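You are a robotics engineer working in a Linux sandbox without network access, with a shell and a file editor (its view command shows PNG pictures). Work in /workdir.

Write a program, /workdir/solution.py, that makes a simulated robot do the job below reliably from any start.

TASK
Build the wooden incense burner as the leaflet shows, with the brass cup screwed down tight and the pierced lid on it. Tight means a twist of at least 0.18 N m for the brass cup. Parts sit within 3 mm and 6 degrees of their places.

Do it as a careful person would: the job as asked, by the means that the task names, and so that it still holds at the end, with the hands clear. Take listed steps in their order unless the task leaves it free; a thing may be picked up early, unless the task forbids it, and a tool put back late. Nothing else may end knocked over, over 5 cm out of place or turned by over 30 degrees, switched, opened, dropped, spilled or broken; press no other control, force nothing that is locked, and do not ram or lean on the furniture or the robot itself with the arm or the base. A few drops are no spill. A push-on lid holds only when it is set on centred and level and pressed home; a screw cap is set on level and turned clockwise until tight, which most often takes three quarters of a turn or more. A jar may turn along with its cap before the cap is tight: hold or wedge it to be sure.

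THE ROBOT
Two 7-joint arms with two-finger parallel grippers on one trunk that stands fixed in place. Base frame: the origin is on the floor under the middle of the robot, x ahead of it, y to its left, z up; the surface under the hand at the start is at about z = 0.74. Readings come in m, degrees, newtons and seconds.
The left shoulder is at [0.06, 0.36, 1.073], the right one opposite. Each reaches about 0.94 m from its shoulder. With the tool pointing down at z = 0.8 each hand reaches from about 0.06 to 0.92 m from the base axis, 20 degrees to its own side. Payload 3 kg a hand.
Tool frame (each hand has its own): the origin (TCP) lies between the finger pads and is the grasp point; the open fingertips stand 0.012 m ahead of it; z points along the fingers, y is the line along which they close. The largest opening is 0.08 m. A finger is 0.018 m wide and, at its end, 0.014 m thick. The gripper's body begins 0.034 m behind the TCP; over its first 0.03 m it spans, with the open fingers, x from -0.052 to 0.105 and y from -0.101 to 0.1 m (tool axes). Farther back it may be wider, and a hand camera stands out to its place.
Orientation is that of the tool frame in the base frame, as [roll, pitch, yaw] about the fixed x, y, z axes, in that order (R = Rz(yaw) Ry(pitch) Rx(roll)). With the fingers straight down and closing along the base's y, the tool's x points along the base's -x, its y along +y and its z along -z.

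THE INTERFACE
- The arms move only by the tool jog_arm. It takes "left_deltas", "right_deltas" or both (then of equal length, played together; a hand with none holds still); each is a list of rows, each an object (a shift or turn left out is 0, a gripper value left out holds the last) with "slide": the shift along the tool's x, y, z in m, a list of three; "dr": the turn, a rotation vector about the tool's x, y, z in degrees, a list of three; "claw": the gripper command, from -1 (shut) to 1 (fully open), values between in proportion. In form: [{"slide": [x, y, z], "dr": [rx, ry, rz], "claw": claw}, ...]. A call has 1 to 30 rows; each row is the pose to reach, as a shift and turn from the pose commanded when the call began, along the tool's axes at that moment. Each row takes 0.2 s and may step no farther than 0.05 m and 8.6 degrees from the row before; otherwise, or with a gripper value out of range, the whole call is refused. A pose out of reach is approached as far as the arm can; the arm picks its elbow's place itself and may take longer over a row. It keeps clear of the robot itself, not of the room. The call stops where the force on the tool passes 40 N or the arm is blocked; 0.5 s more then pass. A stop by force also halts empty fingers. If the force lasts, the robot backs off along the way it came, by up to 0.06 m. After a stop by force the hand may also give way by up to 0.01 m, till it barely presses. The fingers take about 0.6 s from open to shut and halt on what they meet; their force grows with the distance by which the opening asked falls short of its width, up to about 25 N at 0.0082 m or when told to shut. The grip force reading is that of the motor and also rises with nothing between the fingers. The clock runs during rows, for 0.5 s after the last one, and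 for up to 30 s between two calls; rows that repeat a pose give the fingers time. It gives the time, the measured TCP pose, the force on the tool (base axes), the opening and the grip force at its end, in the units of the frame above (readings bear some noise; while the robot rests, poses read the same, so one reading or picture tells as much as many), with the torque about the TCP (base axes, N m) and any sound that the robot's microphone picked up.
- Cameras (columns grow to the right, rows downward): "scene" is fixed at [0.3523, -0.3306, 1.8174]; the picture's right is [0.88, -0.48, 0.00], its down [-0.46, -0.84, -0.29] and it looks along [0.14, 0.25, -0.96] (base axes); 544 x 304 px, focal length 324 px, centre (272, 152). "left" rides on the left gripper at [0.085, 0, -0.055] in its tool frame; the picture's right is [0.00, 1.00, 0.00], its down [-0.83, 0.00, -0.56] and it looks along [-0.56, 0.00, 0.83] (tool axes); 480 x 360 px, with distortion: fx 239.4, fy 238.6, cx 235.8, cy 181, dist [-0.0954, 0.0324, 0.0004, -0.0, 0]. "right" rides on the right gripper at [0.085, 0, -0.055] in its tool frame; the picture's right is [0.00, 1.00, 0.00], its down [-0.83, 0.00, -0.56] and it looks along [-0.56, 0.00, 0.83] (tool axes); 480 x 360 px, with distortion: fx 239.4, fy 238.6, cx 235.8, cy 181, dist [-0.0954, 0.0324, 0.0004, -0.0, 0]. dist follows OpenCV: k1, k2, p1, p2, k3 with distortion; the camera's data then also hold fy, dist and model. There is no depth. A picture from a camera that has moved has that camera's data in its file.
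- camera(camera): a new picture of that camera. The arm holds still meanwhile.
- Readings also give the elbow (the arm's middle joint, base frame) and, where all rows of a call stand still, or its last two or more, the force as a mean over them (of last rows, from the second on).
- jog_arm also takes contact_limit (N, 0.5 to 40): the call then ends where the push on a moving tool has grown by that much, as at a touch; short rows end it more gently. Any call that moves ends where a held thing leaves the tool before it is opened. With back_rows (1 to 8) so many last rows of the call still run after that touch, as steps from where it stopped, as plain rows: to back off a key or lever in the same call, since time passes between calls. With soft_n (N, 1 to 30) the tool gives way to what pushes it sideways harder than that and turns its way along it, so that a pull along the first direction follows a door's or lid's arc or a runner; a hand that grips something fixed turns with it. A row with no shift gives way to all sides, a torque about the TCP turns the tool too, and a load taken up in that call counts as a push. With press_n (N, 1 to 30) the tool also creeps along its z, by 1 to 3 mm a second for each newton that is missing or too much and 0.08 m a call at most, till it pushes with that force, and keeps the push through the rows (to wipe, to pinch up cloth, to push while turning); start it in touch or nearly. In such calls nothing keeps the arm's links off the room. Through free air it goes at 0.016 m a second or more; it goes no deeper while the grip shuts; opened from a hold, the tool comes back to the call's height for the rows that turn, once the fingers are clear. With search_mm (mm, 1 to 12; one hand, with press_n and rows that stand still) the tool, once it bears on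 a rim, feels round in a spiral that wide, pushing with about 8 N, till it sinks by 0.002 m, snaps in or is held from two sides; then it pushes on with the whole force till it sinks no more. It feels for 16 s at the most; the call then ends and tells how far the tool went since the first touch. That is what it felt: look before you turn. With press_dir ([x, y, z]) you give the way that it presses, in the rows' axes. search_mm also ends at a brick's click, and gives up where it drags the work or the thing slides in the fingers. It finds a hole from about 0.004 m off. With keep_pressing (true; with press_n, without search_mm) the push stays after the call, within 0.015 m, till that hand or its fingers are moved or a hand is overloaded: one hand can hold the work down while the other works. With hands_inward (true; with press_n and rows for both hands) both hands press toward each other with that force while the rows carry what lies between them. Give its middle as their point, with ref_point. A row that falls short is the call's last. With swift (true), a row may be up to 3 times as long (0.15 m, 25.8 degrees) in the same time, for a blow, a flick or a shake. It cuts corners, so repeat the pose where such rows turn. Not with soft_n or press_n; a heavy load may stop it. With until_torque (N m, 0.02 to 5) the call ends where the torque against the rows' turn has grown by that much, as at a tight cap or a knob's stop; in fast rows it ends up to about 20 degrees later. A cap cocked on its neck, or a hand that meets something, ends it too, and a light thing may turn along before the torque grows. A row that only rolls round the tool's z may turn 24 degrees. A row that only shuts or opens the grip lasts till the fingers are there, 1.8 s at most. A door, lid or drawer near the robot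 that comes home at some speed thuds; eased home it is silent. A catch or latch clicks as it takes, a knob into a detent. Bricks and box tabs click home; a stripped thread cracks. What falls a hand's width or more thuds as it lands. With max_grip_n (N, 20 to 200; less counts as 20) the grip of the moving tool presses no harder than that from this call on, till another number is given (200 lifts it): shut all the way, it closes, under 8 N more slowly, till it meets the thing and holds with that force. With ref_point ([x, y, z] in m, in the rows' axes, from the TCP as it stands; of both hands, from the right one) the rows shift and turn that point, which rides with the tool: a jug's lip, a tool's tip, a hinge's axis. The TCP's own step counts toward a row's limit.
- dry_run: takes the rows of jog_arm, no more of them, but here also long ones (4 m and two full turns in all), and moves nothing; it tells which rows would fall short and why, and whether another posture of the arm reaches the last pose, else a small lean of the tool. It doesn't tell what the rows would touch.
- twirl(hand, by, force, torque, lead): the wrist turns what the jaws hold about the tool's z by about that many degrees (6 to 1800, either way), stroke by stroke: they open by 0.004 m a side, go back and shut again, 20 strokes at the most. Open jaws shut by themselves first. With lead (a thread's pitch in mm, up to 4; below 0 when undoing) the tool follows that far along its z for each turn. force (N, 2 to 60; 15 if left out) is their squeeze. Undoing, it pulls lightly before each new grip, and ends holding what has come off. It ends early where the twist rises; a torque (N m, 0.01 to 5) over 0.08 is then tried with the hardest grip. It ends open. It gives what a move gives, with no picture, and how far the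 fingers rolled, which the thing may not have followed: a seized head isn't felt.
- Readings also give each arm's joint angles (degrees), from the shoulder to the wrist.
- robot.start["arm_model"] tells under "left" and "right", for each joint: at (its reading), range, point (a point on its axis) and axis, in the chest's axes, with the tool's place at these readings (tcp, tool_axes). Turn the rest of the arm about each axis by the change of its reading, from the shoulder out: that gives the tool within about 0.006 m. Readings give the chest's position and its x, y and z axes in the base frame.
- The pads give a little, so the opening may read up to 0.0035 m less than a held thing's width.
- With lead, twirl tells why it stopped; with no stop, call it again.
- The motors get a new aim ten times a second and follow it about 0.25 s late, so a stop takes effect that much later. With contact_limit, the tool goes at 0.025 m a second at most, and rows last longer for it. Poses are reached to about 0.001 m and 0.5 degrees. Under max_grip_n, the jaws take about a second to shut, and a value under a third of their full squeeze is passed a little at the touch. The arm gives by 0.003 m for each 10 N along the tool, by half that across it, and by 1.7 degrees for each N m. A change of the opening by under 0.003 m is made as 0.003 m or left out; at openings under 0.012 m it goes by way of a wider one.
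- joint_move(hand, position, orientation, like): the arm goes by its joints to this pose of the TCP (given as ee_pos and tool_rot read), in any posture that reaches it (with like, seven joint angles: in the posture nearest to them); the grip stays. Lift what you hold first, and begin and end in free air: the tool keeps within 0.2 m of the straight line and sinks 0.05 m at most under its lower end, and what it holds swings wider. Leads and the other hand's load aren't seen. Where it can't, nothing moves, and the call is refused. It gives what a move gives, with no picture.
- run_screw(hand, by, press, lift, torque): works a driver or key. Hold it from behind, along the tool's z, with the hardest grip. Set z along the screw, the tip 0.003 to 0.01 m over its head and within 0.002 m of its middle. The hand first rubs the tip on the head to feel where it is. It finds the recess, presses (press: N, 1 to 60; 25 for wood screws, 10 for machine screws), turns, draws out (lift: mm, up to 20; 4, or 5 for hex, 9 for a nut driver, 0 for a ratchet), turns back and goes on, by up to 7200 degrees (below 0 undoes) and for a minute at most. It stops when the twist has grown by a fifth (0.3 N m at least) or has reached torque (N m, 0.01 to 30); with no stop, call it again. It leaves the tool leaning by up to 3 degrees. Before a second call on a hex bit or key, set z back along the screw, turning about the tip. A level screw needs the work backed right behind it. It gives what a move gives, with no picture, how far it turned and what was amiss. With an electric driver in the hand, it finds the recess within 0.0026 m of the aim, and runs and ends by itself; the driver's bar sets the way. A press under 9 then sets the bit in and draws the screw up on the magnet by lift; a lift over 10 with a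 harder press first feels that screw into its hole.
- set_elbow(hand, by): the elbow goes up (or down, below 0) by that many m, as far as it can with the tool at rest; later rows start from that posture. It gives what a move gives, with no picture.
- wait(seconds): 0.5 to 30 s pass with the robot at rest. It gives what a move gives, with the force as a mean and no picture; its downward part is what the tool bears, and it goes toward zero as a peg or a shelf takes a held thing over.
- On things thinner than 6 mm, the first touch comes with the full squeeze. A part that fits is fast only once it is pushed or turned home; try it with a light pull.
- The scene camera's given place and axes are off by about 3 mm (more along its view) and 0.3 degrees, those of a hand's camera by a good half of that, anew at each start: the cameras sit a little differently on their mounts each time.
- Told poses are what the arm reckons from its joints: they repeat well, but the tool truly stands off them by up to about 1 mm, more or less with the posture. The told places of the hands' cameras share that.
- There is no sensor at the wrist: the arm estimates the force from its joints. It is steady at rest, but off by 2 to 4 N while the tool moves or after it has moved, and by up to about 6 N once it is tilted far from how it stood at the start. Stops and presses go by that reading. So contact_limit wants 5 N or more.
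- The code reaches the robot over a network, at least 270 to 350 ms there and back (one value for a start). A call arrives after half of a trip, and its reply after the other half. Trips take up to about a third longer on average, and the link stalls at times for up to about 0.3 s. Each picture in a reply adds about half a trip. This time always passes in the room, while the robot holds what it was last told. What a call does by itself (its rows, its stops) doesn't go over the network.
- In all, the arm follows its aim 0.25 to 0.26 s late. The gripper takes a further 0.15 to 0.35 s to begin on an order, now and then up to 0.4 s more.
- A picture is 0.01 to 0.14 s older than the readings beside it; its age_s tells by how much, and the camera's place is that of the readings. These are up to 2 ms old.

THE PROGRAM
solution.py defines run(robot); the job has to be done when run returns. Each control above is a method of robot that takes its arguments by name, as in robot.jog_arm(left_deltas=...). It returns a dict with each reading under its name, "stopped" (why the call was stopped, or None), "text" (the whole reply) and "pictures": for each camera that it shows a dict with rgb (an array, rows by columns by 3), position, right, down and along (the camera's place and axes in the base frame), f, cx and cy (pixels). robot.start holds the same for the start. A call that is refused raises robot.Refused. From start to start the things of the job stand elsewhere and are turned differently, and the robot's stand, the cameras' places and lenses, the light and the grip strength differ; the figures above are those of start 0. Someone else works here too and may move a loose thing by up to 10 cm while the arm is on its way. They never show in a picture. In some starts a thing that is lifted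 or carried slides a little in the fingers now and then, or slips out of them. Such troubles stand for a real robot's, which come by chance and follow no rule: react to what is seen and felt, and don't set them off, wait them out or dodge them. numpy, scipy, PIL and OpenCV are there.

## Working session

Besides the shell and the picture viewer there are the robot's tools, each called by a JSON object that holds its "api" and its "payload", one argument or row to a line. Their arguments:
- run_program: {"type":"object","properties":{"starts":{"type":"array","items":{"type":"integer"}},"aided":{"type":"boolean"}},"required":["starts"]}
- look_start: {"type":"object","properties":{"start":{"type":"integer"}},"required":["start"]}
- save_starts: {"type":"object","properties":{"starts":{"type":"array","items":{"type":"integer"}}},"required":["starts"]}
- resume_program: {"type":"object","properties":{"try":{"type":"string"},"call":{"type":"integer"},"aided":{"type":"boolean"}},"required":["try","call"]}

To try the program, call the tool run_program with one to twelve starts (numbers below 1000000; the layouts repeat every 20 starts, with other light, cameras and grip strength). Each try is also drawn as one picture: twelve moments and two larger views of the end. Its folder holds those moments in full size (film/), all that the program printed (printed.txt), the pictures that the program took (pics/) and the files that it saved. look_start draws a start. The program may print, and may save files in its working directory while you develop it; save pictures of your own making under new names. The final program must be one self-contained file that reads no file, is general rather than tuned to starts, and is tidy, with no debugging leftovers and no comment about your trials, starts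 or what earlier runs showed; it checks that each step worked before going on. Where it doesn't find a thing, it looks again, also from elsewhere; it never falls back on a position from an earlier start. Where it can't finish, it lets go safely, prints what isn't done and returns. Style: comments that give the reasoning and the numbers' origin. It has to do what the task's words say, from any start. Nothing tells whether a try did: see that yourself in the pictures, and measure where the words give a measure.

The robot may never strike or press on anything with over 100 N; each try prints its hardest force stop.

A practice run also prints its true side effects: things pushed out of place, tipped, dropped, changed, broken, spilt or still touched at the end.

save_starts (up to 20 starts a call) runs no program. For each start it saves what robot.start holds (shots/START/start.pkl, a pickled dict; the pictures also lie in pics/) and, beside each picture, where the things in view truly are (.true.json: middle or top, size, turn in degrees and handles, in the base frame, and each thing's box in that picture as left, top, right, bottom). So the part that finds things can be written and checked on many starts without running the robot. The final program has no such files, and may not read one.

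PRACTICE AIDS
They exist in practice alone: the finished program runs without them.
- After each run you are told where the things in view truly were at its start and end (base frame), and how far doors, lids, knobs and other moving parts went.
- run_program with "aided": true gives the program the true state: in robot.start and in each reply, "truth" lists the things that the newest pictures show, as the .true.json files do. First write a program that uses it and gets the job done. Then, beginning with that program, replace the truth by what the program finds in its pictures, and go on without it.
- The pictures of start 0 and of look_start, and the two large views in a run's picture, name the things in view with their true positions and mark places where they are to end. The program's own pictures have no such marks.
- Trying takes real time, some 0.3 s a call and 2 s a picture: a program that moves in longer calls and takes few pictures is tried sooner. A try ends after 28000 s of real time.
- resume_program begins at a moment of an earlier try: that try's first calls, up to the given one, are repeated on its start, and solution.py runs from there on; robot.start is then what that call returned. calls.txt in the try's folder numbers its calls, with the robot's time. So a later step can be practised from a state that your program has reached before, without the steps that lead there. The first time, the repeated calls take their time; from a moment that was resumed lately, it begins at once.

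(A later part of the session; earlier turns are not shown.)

```bash
cd /workdir && sed -n 1,330p src/e_build.py
```

```text
# ---------------------------------------------------------------- ways to grip

# Height and width of the pillar's upper collar, of the cup's wall above the crown's rim and
# of the lid's knob.
HOLDS = {"pillar": (56 * MM, 17 * MM), "cup": (44 * MM, 53 * MM), "lid": (44 * MM, 15 * MM)}
# Tilts from which a part that is let go on the table still falls back upright.
RIGHTS_ITSELF = {"pillar": (0,), "crown": (0,), "cup": (0, 15), "lid": (0, 20, 38)}

# A pose of the tool with the jaws' opening on the way there, how unwelcome it is, and the
# width that the jaws should find or the seat that the part should get to.
Option = namedtuple("Option", "tool opening penalty width seat", defaults=(0, 0, None))


def backed(tool, by):
    return tool @ Pose(-UP * by)


def difference(a, b):
    """Millimetres plus degrees between two poses."""
    return length(a.p - b.p) / MM + length(rotvec(a.R.T @ b.R))


def room(option, points):
    """The hand's least clearance at an option and on the way to it."""
    tool = option.tool
    way = [tool, backed(tool, 0.035), backed(tool, 0.07), tool.raised(0.04), tool.raised(0.09)]
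    return min(clearance(pose, option.opening, points) for pose in way)


def grasp(tool, width, penalty):
    return Option(tool, min(width + 20 * MM, 0.08), penalty, width)


def grasps(name, pose):
    if name == "crown":
        # The crown is wider than the jaws, so they pinch a wall, which flares by 21.5 degrees.
        return [grasp(pose @ hand_pose(turn(UP, yaw) @ [0, 46.5 * side * MM, 32 * MM], yaw,
                                       (-21.5 * side, 0, 0)), 8 * MM, 0)
                for yaw in range(0, 360, 90) for side in (-1, 1)]
    if pose.tilt > LYING:
        return lying_grasps(name, pose)
    height, width = HOLDS[name]
    # Slantwise to the rack, the next pillar is neither in the fingers' nor in the camera's way.
    yaws = (55, 125, 235, 305) if name == "pillar" and pose.height > 0.01 else range(0, 360, 15)
    return [grasp(pose @ hand_pose(UP * height, yaw, (0, lean, 0)), width, abs(lean))
            for yaw in yaws for lean in (0, -22, 22)]


def lying_grasps(name, pose):
    """A hand that leans toward a lying part's top can stand it up by leaning the other way.

    Where there is no room for that, any other grip at least fetches it out into the open.
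    """
    def over(point, yaw, lean):
        tool = hand_pose(point, yaw, (0, lean, 0))
        lowest = abs(tool.R[2]) @ [9, 0, 12] * MM        # the corner of a fingertip
        return tool.at_height(max(tool.height, lowest + 1.3 * MM))

    height, width = HOLDS[name]
    found = []
    for end in (pose, pose @ END_OVER_END) if name == "pillar" else (pose,):
        yaw, point = bearing(end.axis), end(UP * height)
        found.append(grasp(over(point, yaw, 45), width, 0))
        holds = [(point, 0, width, 40)]
        if name == "pillar":         # also askew, which the closing jaws undo, or by its ends
            holds += [(point, skew, 30 * MM, 60) for skew in (-35, 35)]
            holds.append((end(UP * 35 * MM) + np.cross(UP, end.axis) * 3 * MM, 90, 70 * MM, 70))
        found += [grasp(over(at, yaw + skew + about, lean), span, penalty + abs(lean) / 3)
                  for at, skew, span, penalty in holds
                  for about in (0, 180) for lean in (0, -25, 25, -45, 45)]
    return found


# ---------------------------------------------------------------- building

# How far above its seat a part first meets the burner: the pillar's peg, the rod through the
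# crown's floor, the rod in the cup's base, the lid's lip.
FIRST_TOUCH = {"pillar": 10 * MM, "crown": 25 * MM, "cup": 10 * MM, "lid": 7.5 * MM}
THREAD = 4 * MM          # the cup rests this far above its seat until it is turned
CUP_OPENING = 63 * MM    # any wider, and a finger beside the mounted cup meets the crown
HOLD_DOWN_N = 9          # so pressed, the burner only turns along at 0.5 N m; unpressed at 0.2
TIGHT_NM = 0.22          # the 0.18 N m asked for, and some to spare
# Hand positions from which the cameras, tipped 15 degrees downward, cover the table.
LOOKOUTS = [(0.45, -0.33), (0.47, -0.08), (0.47, 0.18), (0.62, -0.45), (0.62, -0.2),
            (0.6, 0.05), (0.62, 0.38), (0.38, 0.35), (0.38, -0.2)]


class Builder:
    def __init__(self, robot):
        self.hands = [Hand(robot, "left"), Hand(robot, "right")]
        self.hand = self.hands[1]    # one hand works at a time
        self.table = Table()
        self.holes = list(PILLAR_SEATS)
        self.part = None             # name of the part in the fingers
        self.grip = None             # its pose in the tool's frame
        self.taken = None            # the tool's pose when it was gripped
        self.chosen, self.failed = [], []    # the tool pose last chosen; those that led nowhere
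        self.misses = 0              # how often it has failed to go home

    def use(self, hand):
        self.hands[hand is self.hands[0]].park()
        self.hand = hand

    # ------------------------------------------------------------ looking

    def look(self, wanted=None):
        view = self.hand.look()
        self.table.update(view, wanted, [self.measure_grip(view)] if self.part else [])

    def measure_grip(self, view):
        held = measure_held(view, SHAPES[self.part], self.grip, list(self.table.things.values()))
        log('held', self.part, held, view.tool.inverse() @ held.pose)  #DEV
        if self.hand.width < 2 * MM or held.score < 0.3:
            raise Setback(f"the {self.part} isn't where it should be in the fingers")
        before, self.grip = self.grip, view.tool.inverse() @ held.pose
        # A pillar that leans by 2 degrees wedges in its hole and springs out when it is let go.
        # No picture tells its lean that well, so one that has slid is stood down and taken anew.
        if self.part == "pillar" and length(self.grip.p - before.p) > 3 * MM:
            raise Setback("the pillar has slid in the fingers")
        return held

    def search(self, name, found):
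        """Looks from one place after another, the nearest first, until found() holds."""
        places = list(LOOKOUTS)
        if name == "pillar" and "rack" in self.table.things:
            places.append(tuple(self.table.things["rack"].middle[:2]))
        while not found():
            if not places:
                self.table.tumbled.add(name)
                raise Moved(f"the {name} is nowhere to be seen")
            x, y = min(places, key=lambda xy: length(xy - self.hand.pose.p[:2]))
            places.remove((x, y))
            pose = hand_pose([x, y, TABLE_Z + HIGH], 0, (0, 15, 0))
            if not self.part:
                self.use(self.hands[int(y < 0)])
            if self.hand.stretch(pose) < 0.72:
                self.hand.travel(pose, None if self.part else 0.08)
                self.look()

    def find(self, name):
        self.search(name, lambda: name in self.table.things)
        return self.table.things[name]

    def loose(self, name):
        """The known parts of that name that wait: a stray pillar first, then the nearest."""
        burner = self.table.last_seen["burner"]
        racked = sorted(self.table.racked, key=lambda part: length(part.middle - burner.middle))
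        strays = [thing for other, thing in self.table.things.items() if other == name]
        return strays + (racked if name == "pillar" else [])

    # ------------------------------------------------------------ choosing the hand's pose

    def carry_height(self):
        """The height at which a held part's underside clears the burner, with room to slide."""
        return self.table.shapes["burner"].corners[:, 2].max() + 25 * MM

    def cost(self, option, points):
        """How unwelcome an option is, counted like millimetres of missing room."""
        hand, tool = self.hand, option.tool
        wrist = hand.wrist_turn(tool)
        gap = room(option, points) if abs(wrist) < 135 else 0
        if gap <= 0:
            return np.inf
        # The elbow nears its stops unless the wrist is 0.4 to 0.72 m from the shoulder.
        strain = abs(length(backed(tool, WRIST_BACK).p - hand.shoulder) - 0.56) - 0.16
        failures = sum(difference(tool, failed) < 20 for failed in self.failed)
        return (option.penalty - min(gap / MM, 20) + abs(wrist - 25 * hand.side) / 25
                + 200 * max(strain, 0) + 30 * failures)

    def choose(self, options, height, without=None):
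        """The best option that the hand can get to, down from that height; or None."""
        points = self.table.obstacles(without)
        ranked = sorted(((self.cost(option, points), option) for option in options),
                        key=lambda entry: entry[0])
        for cost, option in ranked[:40]:
            tool = option.tool
            if cost < np.inf and self.hand.reaches(tool.at_height(height), backed(tool, 0.07), tool):
                log('choose', self.hand.name, round(cost, 1), round(self.hand.wrist_turn(option.tool)), option.tool, sum(c < np.inf for c, _ in ranked))  #DEV
                self.chosen = [tool]
                return option
        log('no choice', self.hand.name, sum(c < np.inf for c, _ in ranked))  #DEV
        return None

    # ------------------------------------------------------------ picking up, setting down

    def fetch(self, name):
        """Takes a part; one that doesn't stand upright is first stood on the table."""
        for _ in range(4):
            if self.pick(name).pose.tilt < 2:
                return
            self.set_down()
        raise Setback(f"the {name} won't stand")

    def pick(self, name):
        """Grips a part and lifts it; gives the part as it stood."""
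        thing, option = self.hover_over(name)
        racked = thing in self.table.racked
        thing, option = self.close_in(name, thing, option)
        hand = self.hand
        hand.creep(option.tool)
        hand.grip(0)
        log('grip', name, hand.width, hand.pose.inverse() @ thing.pose)  #DEV
        lying = thing.pose.tilt > LYING
        least = 4 * MM if lying else option.width - 6 * MM           # the pads give
        if not least < hand.width < option.width + 2 * MM:
            self.let_go(option.opening)
            self.table.tumbled.add(name)
            raise Setback(f"the fingers didn't close on the {name}")
        grip = hand.pose.inverse() @ thing.pose
        if lying and hand.width < 20 * MM:                           # it now lies along the pads
            grip = Pose(R=swing(grip.axis, grip.axis * [1, 0, 1])) @ grip
        if name == "pillar" and grip.inverse().p[2] < 35 * MM:
            grip = grip @ END_OVER_END
        self.part, self.grip, self.taken = name, grip, hand.pose
        self.table.remove(thing)
        # Soon away from over the rack, where a falling pillar would knock the others about.
        hand.rise(self.carry_height() + 55 * MM, (-0.06 * racked, 0, 0))
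        return thing

    def hover_over(self, name):
        """Goes above a part and looks; follows it if someone has moved it meanwhile."""
        self.find("burner")
        self.search(name, lambda: self.loose(name))
        height = self.carry_height() + 30 * MM
        for _ in range(4):
            thing, option = self.choose_grasp(name, height)
            self.hand.travel(option.tool.at_height(height), option.opening)
            self.look("rack" if thing in self.table.racked else name)
            expected = thing.middle
            thing = min(self.loose(name), key=lambda p: length(p.middle - expected), default=None)
            if thing is None:
                break
            shift = (thing.middle - expected) * [1, 1, 0]
            option = option._replace(tool=option.tool.shifted(shift))
            if length(shift) < 8 * MM and room(option, self.table.obstacles(thing)) > 0:
                return thing, option
        raise Moved(f"the {name} isn't where it was")

    def choose_grasp(self, name, height):
        """Best with the hand that reaches both the part and the burner with ease."""
        for thing in self.loose(name):
            ends = thing.pose, self.table.last_seen["burner"].pose
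            for hand in sorted(self.hands, key=lambda hand: max(map(hand.stretch, ends))):
                self.use(hand)
                option = self.choose(grasps(name, thing.pose), height, thing)
                if option:
                    return thing, option
        self.table.things.pop(name, None)
        raise Setback(f"neither hand has a free way to the {name}")

    def close_in(self, name, thing, option):
        """A last look from 35 mm before the grip; gives the part and the grip as seen there."""
        self.hand.go(backed(option.tool, 70 * MM))
        self.hand.creep(backed(option.tool, 35 * MM))
        seen = self.table.close_up(self.hand.look(), name, thing)
        log('close', name, seen)  #DEV
        if seen.score < FOUND or length(seen.middle - thing.middle) > 8 * MM:
            raise Moved(f"the {name} isn't where it was")
        nearest = min(grasps(name, seen.pose), key=lambda new: difference(new.tool, option.tool))
        if difference(nearest.tool, option.tool) > 25:
            raise Moved(f"the {name} has turned")
        self.hand.go(backed(nearest.tool, 30 * MM))
        return seen, nearest

    def release_opening(self):
        return min(self.hand.width + 11 * MM, 0.08)

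    def let_go(self, opening):
        self.part = None
        self.hand.grip(opening)
        self.hand.go(backed(self.hand.aim, 40 * MM), step=10 * MM)

    def ways_to_set_down(self, lean):
        """Poses of the hand, at that lean, in which the held part just touches a free spot."""
        hand = self.hand
        burner = self.table.last_seen["burner"].pose
        builder = min(self.hands, key=lambda other: other.stretch(burner))
        spots = [spot for spot in self.table.free_spots()
                 if all(0.33 < one.stretch(Pose(spot)) < 0.72 for one in (hand, builder))]
        corners = self.grip(SHAPES[self.part].corners)
        for spot in spots[::len(spots) // 24 + 1]:
            outward = unit((spot - hand.shoulder) * [1, 1, 0])
            way = length((spot - hand.pose.p)[:2])
            for yaw in range(0, 360, 30):
                tool = hand_pose(spot, yaw, lean)
                # Leaning outward, away from the shoulder, is what the wrist does best.
                yield Option(tool.raised(TABLE_Z - tool(corners)[:, 2].min()),
                             self.release_opening(), 20 * way - 10 * tool.axis @ outward)

    def choose_set_down(self, height):
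        """Upright, or tilted no more than it recovers from; else where it can be stood up next."""
        lean = yaw_and_lean(self.grip.inverse())[1]
        for slack in RIGHTS_ITSELF[self.part]:
            eased = lean - unit(lean) * min(slack, length(lean))
            option = self.choose(self.ways_to_set_down(eased), height)
            if option:
                return option
        points = self.table.obstacles()
        options = [option._replace(penalty=self.cost(grasps(self.part, option.tool @ self.grip)[0],
                                                     points))
                   for option in self.ways_to_set_down(yaw_and_lean(self.taken)[1])]
        return self.choose(options, height)

    def set_down(self):
        """Puts the held part on a free spot of the table and looks how it stands."""
        hand, name = self.hand, self.part
        height = self.carry_height() + 55 * MM
        hand.rise(height)
        option = self.choose_set_down(height)
        if not option:
            raise Setback(f"there is no room to set the {name} down")
        hand.go(option.tool.at_height(height), step=0.03)
        hand.go(option.tool.raised(30 * MM))             # it may have slid down by that much
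        hand.feel(option.tool.raised(-1.5 * MM), 8)
        log('down', hand.pose, hand.reading('wrist_force'), hand.reply['stopped'])  #DEV
        self.table.tumbled.add(name)
        self.table.things[name] = Thing(SHAPES[name], option.tool @ self.grip)
        self.let_go(option.opening)
        hand.travel(hand_pose(option.tool.at_height(height).p, yaw_and_lean(option.tool)[0]))
        self.look(name)

    # ------------------------------------------------------------ joining

    def hover_at(self, seat):
        """Carries the part over a seat and looks; gives the seat, turned as suits the hand."""
        yaws = range(0, 360, 90) if self.part == "crown" else np.arange(22.5, 360, 45)
        seats = [seat @ Pose(R=turn(UP, yaw)) for yaw in yaws]
        if self.part != "crown":
            self.grip = without_spin(self.grip, Pose(R=DOWN))
        for _ in range(4):
```

```bash
cd /workdir && sed -n 331,800p src/e_build.py; cat ed.py; cat xi.py
```

```text
            hold = self.grip.inverse()
            height = self.carry_height() + hold.p[2]
            self.hand.rise(height)
            pose = self.find("burner").pose
            option = self.choose([Option(pose @ seat @ hold, self.release_opening(), seat=seat)
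                                  for seat in seats], height)
            if not option:
                raise Setback(f"held like this, the {self.part} can't be brought to its seat")
            self.hand.go(option.tool.at_height(height), step=0.03)
            self.look("burner")
            if "burner" in self.table.things:
                moved = (pose @ seat).inverse() @ self.table.things["burner"].pose @ seat
                slid = length(self.grip.inverse().p - hold.p)
                if length(moved.p) < 8 * MM and abs(wrap(moved.yaw)) < 5 and slid < 5 * MM:
                    return option.seat
        raise Moved("the burner isn't where it was")

    def compare(self, seat):
        """The held part's pose and that of its seat, both from one new picture."""
        view = self.hand.look()
        held = self.measure_grip(view)
        seen = self.table.refit(view, "burner", [held])
        if not seen:
            raise Moved("the burner isn't where it was")
        # The burner stands level, whatever slight tilt its fit has taken on.
        goal = Pose((seen.pose @ seat).p, turn(UP, seen.pose.yaw) @ seat.R)
        log('compare', seen, 'off', ((held.pose.p - goal.p) @ view.tool.R / MM).round(1))  #DEV
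        return held.pose, goal if self.part == "crown" else without_spin(goal, held.pose)

    def align(self, seat):
        """Centres the part 5 mm above its first touch; gives the way down to its seat."""
        gap = FIRST_TOUCH[self.part] + 5 * MM
        self.hand.creep((self.table.things["burner"].pose @ seat).raised(gap) @ self.grip.inverse())
        # After a miss, aim 0.8 mm aside, another way each time, in case the picture misleads.
        aside = turn(UP, 137 * self.misses)[0] * 0.8 * MM * (self.misses > 1)
        for _ in range(6):
            held, goal = self.compare(seat)
            shift, angles = goal.raised(gap).p + aside - held.p, rotvec(goal.R @ held.R.T)
            if length(shift[:2]) < 0.6 * MM and length(angles) < 0.7:
                return gap - shift[2]
            if length(shift[:2]) > 12 * MM:
                raise Moved("the burner isn't where it was")
            # The joints stick by about 0.5 mm and then overshoot, so go only most of the way.
            nudge = Pose(held.p + 0.8 * shift, rotmat(0.8 * angles) @ held.R) @ held.inverse()
            self.hand.go(nudge @ self.hand.aim, step=5 * MM)
        return gap - 0.2 * shift[2]

    def join(self, seat):
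        """Sets the held part into its seat and sees that it is home; keeps hold of it."""
        hand = self.hand
        seat = self.hover_at(seat)
        way = self.align(seat)
        before = self.grip
        hand.feel(hand.aim.raised(-way - 3 * MM))    # 3 mm past the seat make a push of 10 N
        log('push', hand.reading('wrist_force'), hand.reply['stopped'])  #DEV
        held, goal = self.compare(seat)
        off = held.p - goal.p - UP * THREAD * (self.part == "cup")
        if off[2] > 1.9 * MM or length(off[:2]) > 3 * MM or held.tilt > 4:
            self.misses += 1
            raise Setback(f"the {self.part} didn't go home")
        self.misses = 0
        # If the seat has drawn the part's lower end aside, the hand follows to right it.
        drawn = hand.aim.R @ (self.grip.p - before.p) * [1, 1, 0]
        if length(drawn) > 0.8 * MM:
            hand.go(hand.aim.shifted(drawn))
            self.compare(seat)  #DEV

    def confirm(self, name, seat):
        """Sees that a part has stayed in its seat; in doubt, looks from other sides too."""
        for turned_by in (None, 50, -10, 20):
            hand = self.hand
            expected = Thing(SHAPES[name], self.table.things["burner"].pose @ seat)
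            if turned_by is not None:
                over = expected.pose.at_height(self.carry_height() + 0.07)
                hand.travel(hand_pose(over.p, hand.middle_yaw(over) + turned_by * hand.side))
            view = hand.look()
            burner = self.table.refit(view, "burner", [expected])
            if not burner:
                self.table.update(view, "burner")
                self.find("burner")
                continue
            goal = burner.pose @ seat
            part = fit(view, Thing(SHAPES[name], goal), SEATED, [burner])
            log('sits', name, burner, part, 'off', ((part.pose.p - goal.p) @ view.tool.R / MM).round(1))  #DEV
            if part.score > 0.4 and length(part.pose.p - goal.p) < 2.5 * MM:
                return
        self.table.tumbled.add(name)
        raise Setback(f"the {name} didn't stay in its seat")

    # ------------------------------------------------------------ screwing

    def twist(self, angle):
        """Turns the cup clockwise, pressing down; gives the torque against the turn."""
        hand = self.hand
        steps = np.linspace(0, -angle, int(np.ceil(angle / 8)) + 1)[1:]
        poses = [Pose(hand.aim.p, turn(UP, step) @ hand.aim.R) for step in steps]
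        stopped = hand.play(poses, press_n=HOLD_DOWN_N)
        if stopped:
            raise Setback(f"the cup couldn't be turned ({stopped})")
        return hand.reading("moment")[2]

    def stroke_start(self):
        """The grip on the mounted cup, with the wrist wound back for a stroke of 240 degrees."""
        centre = self.find("burner").pose.at_height(SEATS["cup"].p[2] + 46 * MM)
        if self.hand.stretch(centre) > 0.72:
            self.use(min(self.hands, key=lambda hand: hand.stretch(centre)))
        return hand_pose(centre.p, self.hand.middle_yaw(centre) + 122)

    def look_at_cup(self):
        """Goes above the start of a stroke and measures the burner, following it if it moves."""
        for _ in range(4):
            tool = self.stroke_start()
            self.hand.travel(tool.raised(45 * MM), CUP_OPENING)
            view = self.hand.look()
            cup = Thing(SHAPES["cup"], self.table.things["burner"].pose @ SEATS["cup"])
            burner = self.table.refit(view, "burner", [cup])
            if not burner:
                self.table.update(view, "burner")
            elif length((burner.pose.p - tool.p)[:2]) < 8 * MM:
                return
        raise Moved("the burner isn't where it was")

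    def grip_mounted_cup(self):
        tool = self.stroke_start()
        self.hand.travel(tool.raised(28 * MM), CUP_OPENING)
        self.hand.creep(tool)
        self.hand.grip(0)
        if abs(self.hand.width - HOLDS["cup"][1]) > 7 * MM:
            raise Setback("the fingers didn't close on the cup")

    def stroke(self, free):
        """Turns the gripped cup as far as the wrist goes; tells whether it began to resist.

        free collects the torque readings while it turns freely, which give their zero.
        """
        hand = self.hand
        lowest = hand.pose.height - 4 * MM           # the fingers may slide down toward the crown
        while hand.wrist_turn(hand.pose) > -105 and hand.pose.height > lowest:
            torque = self.twist(16)
            log('tw', len(free), torque, hand.pose, hand.reading('wrist_force'))  #DEV
            # One reading is off by up to 0.25 N m, so the mean of eight has to bear it out.
            enough = TIGHT_NM + (np.median(free) if len(free) > 5 else 0.2)
            if torque < enough:
                free.append(torque)
                continue
            checks = [self.twist(2) for _ in range(8)]
            log('checks', round(enough, 2), checks)  #DEV
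            if np.mean(checks) > enough:
                return True
        return False

    def tighten(self):
        """Turns until the cup is felt to resist and is seen to drag the burner round with it.

        If the burner stands too firmly for that, it has to resist in two strokes running.
        """
        free, resisted = [], 0
        self.look_at_cup()
        for _ in range(14):                          # twice the thread's four turns
            self.grip_mounted_cup()
            yaw = self.table.things["burner"].pose.yaw
            resisted = resisted + 1 if self.stroke(free) else 0
            self.hand.grip(CUP_OPENING)
            self.look_at_cup()
            dragged = wrap(yaw - self.table.last_seen["burner"].pose.yaw, 90)
            log('dragged', dragged, resisted)  #DEV
            if resisted and (abs(dragged) > 4 or resisted > 1):
                self.confirm("cup", SEATS["cup"])
                self.table.add_to_burner("cup", SEATS["cup"])
                return
        raise Setback("the cup doesn't get tight")

    # ------------------------------------------------------------ the leaflet's steps

    def add(self, name):
        if not self.part:
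            self.fetch(name)
        # The far holes first, so that no pillar stands between the camera and the next.
        pose = self.table.last_seen["burner"].pose
        seat = SEATS.get(name) or max(self.holes, key=lambda hole: self.hand.stretch(pose @ hole))
        self.join(seat)
        self.let_go(min(self.release_opening(), CUP_OPENING))
        if name == "cup":
            self.confirm(name, seat.raised(THREAD))
        else:
            self.confirm(name, seat)
            self.table.add_to_burner(name, seat)
        if name == "pillar":
            self.holes.remove(seat)
        if name != "pillar" or not self.holes:
            del self.table.shapes[name]              # none is left to be looked for

    def back_off(self, keep_hold):
        """After a setback: up and clear of everything, and what is held goes on the table."""
        hand = self.hand
        if self.part:
            hand.grip(0)
            if hand.width < 2 * MM:
                self.table.tumbled.add(self.part)
                self.part = None
        if not self.part:
            hand.grip(self.release_opening())
        hand.rise(self.carry_height() + 60 * MM)
        if not self.part:
            self.look()
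        elif not keep_hold:
            self.set_down()

    def insist(self, step, *arguments):
        """Tries a step until it works, ten times at the most."""
        setback, self.failed = None, []
        for _ in range(10):
            try:
                if setback:
                    self.back_off(isinstance(setback, Moved))
                step(*arguments)
                return True
            except Setback as reason:
                print(f"Setback: {reason}.")
                setback = reason
                self.failed += self.chosen
        return False

    def survey(self):
        self.search("whole kit", lambda: set(SEARCHES) - {"pillar"} <= set(self.table.things))

    def build(self):
        """Gives the steps that are not done."""
        steps = [(f"put on {name}", self.add, name)
                 for name in ["pillar"] * 4 + ["crown", "cup", "lid"]]
        steps.insert(-1, ("screw cup tight", self.tighten))
        self.insist(self.survey)
        while steps and self.insist(*steps[0][1:]):
            steps.pop(0)
        if steps:
            self.insist(self.back_off, False)
        self.insist(self.hand.park)
        return [step[0] for step in steps]


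def run(robot):
    todo = Builder(robot).build()
    print(f"Not done: {', '.join(todo)}." if todo else "The incense burner is built.")
def rep(s,a,b):
    assert s.count(a)==1,(s.count(a),a)
    return s.replace(a,b)
def between(s,a,b,new):
    i=s.index(a); j=s.index(b,i); return s[:i]+new+s[j:]

# drop injection
FR = (0.0, 0.55); WHICH = {('pillar', 2), ('crown', 0), ('cup', 0), ('lid', 0)}
_cnt = {}; _arm = [None]; _rng = [None]
_hover = Builder.hover_at
def _h(s, seat):
    if _rng[0] is None: _rng[0] = np.random.default_rng(int(abs(s.hands[0].robot.start['left_ee_pos'][0]) * 1e4 + s.hands[0].robot.start['pictures']['left']['rgb'].sum() % 1000))
    k = _cnt[s.part] = _cnt.get(s.part, -1) + 1
    if (s.part, k) in WHICH: _arm[0] = _rng[0].uniform(*FR)
    if (s.part, k) == ('pillar', 0): s.grip = s.grip.raised(-8 * MM)
    return _hover(s, seat)
Builder.hover_at = _h
_go = Hand.go
def _g(s, goal, opening=None, step=0.04, **o):
    if _arm[0] is None or step != 0.03: return _go(s, goal, opening, step, **o)
    poses = s.path(s.aim, goal, step); k = min(int(_arm[0] * len(poses)), len(poses) - 1); _arm[0] = None
    poses = poses[:k + 3]; rows = s.rows(poses)
    for r in list(rows.values())[0][max(k - 1, 0):]: r['claw'] = (s.width + .005) / .04 - 1
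    s.reply = s.robot.jog_arm(**rows); s.aim = poses[-1]; log('INJECT', k, s.pose)
    raise Setback("the part slipped out of the fingers")
Hand.go = _g
```

```bash
cd /workdir && cat t22.py; cat devlog.py; cat lg.sh; cat t8.py | head -30; ls runs | tail -12
```

```text
from t10 import *
R=[]
gh=turned(PILLAR_PROFILE, OTHER); gh=Shape(gh.quads,gh.stuff,gh.edges[:0],gh.sides[:0],gh.sharp[:0]); GF=sum((gh.placed(s) for s in PILLAR_SEATS),SHAPES['foot'])
for d in sorted(glob.glob('runs/028_start*')):
    filled=[]; held=None
    for l in open(d+'/log.txt'):
        if 'thud' in l: break
        m=re.match(r'(\d+) held (\w+) (\([^)]*\))',l)
        if m: held=[Thing(SHAPES[m.group(2)],P(m.group(3)))]
        if m and m.group(2)!='pillar': break
        m=re.match(r'(\d+) sits pillar (\([^)]*\))s\S+ (\([^)]*\))',l); kind=0
        if m: filled.append(P(m.group(3)).p); held=[]
        else: m=re.match(r'(\d+) table burner.* burner(\([^)]*\))',l); kind=1
        if not m: continue
        v=ld(glob.glob(f'{d}/{int(m.group(1)):03d}?.pkl')[0]); b=measure(v,Thing(GF,P(m.group(2))),MEASURED,held)
        ps=[Thing(SHAPES['pillar'],b.pose@s) for s in PILLAR_SEATS]
        for p in ps:
            o=[Thing(SHAPES['foot'],b.pose),*held,*(q for q in ps if q is not p)]
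            a=fit(v,p,SEATED,o); c=colour_agreement(v,a,o)
            R.append((kind,any(length(p.pose.p-f)<.01 for f in filled),a.score,c,a.score*c,length(a.pose.p-p.pose.p)/MM,b.score))
R=np.array(R)
for k in(0,1):
  for f in(0,1):
    r=R[(R[:,0]==k)&(R[:,1]==f)][:,2:]; print('hover' if k else 'sits','filled' if f else 'empty',len(r)); print(np.percentile(r,[0,10,50,90,100],axis=0).T)


# DEV ONLY
import pickle as _pk
_N = [0, 0]; _T = [None]
def _f(x):
    if isinstance(x, Thing): return _f(x.pose) + f's{x.score:.2f}'
    if isinstance(x, Pose): return '(%.1f %.1f %.1f y%.1f t%.1f)' % (*(x.p / MM), x.yaw, min(x.tilt, 180 - x.tilt) if x.tilt > 150 else x.tilt)
    return str(x)
def log(*a):
    open('log.txt', 'a').write(f'{_N[0]} ' + ' '.join(_f(x) for x in a) + '\n')
class _Spy:
    def __init__(s, r): s._r = r; s.start = r.start; s.Refused = r.Refused; s.truth = None
    def __getattr__(s, n):
        def f(**k):
            _N[0] += 1
            o = getattr(s._r, n)(**k); s.truth = _T[0] = o.get('truth')
            ex = [l[:150] for l in o['text'].split('\n') if l.startswith(('heard', 'stopped')) and 'changed by as much' not in l or 'fall short' in l]
            if ex: log('  >>', n, *ex)
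            return o
        return f
_view_of = Hand.view_of
def _vo(s, pic):
    v = _view_of(s, pic)
    _pk.dump({'pic': pic, 'cam': s.name, 'truth': s.robot.truth, 'me': np.median(s.mount_errors, axis=0), 'last': {k: x for k, x in s.reply.items() if k != 'pictures'}}, open(f'{_N[0]:03d}{s.name[0]}.pkl', 'wb'))
    return v
Hand.view_of = _vo
_update = Table.update
def _up(s, view, wanted=None, held=()):
    old = dict(s.things); _update(s, view, wanted, held)
    log('table', wanted, *[f'{n}{_f(t)}' if t is not old.get(n) else n for n, t in s.things.items()], 'racked', [round(float(p.score), 2) for p in s.racked])
    odd = [(t['name'].split()[-1], t['centre'], t['yaw'], t['tilt']) for t in _T[0] or [] if t['name'].split()[-1] in s.tumbled and t['name'].split()[-1] in s.shapes and t['centre'][2] not in (.791, .821)]
    if odd: log('truth', *odd)
Table.update = _up
_run = run
_print = print
def print(*a):
    log('PRINT', *a); _print(_N[0], *a)
def run(robot):
    _run(_Spy(robot))
def resume(robot, n, pose, part=None, grip=None):
    robot.start = dict(robot.wait(seconds=0.5)); robot.start['pictures'] = {h: robot.camera(camera=h)['pictures'][h] for h in ('left', 'right')}
    robot.start['arm_model'] = {'left': {'point': [[.06, .36, 0]]}, 'right': {'point': [[.06, -.36, 0]]}}
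    b = Builder(_Spy(robot)); sh = SHAPES['foot']
    for s in PILLAR_SEATS: sh = sh + SHAPES['pillar'].placed(s)
    for m in ['crown', 'cup', 'lid'][:n]: sh = sh + SHAPES[m].placed(SEATS[m]); del b.table.shapes[m]
    b.table.shapes['burner'] = sh; b.table.things['burner'] = b.table.last_seen['burner'] = Thing(sh, pose, 0.8); b.part, b.grip = part, grip
    return b
#!/bin/bash
awk -v a=$2 -v b=$3 '$1>=a && $1<=b' /workdir/runs/$1/log.txt | grep -v -E "hyp|${4:-xxxx}" | sed -E '/table/s/ (burner|rack|crown|cup|lid)(\([^)]*\)s[0-9.]+)?\b//g' | cut -c1-190; echo
from dev import *
def ld(f):
    d=pickle.load(open(f,'rb')); return load(f,me=d['me'])
def burner(n):
    sh=SHAPES['foot']
    for s in PILLAR_SEATS: sh=sh+SHAPES['pillar'].placed(s)
    for m in ['crown','cup','lid'][:n]: sh=sh+SHAPES[m].placed(SEATS[m])
    return sh
if __name__=='__main__':
  ims=[]
  for f in('131r','133r'):
    v=ld(f'runs/014_start21/{f}.pkl'); print(v.me*1000)
    B=Thing(burner(1),Pose([.652,.0585,.74],turn(UP,19.3))); h=measure_held(v,SHAPES['cup'],Pose([0,0,.044],DOWN),[B]); B=measure(v,B,MEASURED,[h],WIDE)
    ims.append(draw(v,[h,B],2))
  tile(ims,2,'v/a.png')
029_start61
030_start61
031_start61
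032_start45
032_start47
032_start62
032_start64
033_start62
034_start45
034_start65
034_start66
034_start67
```

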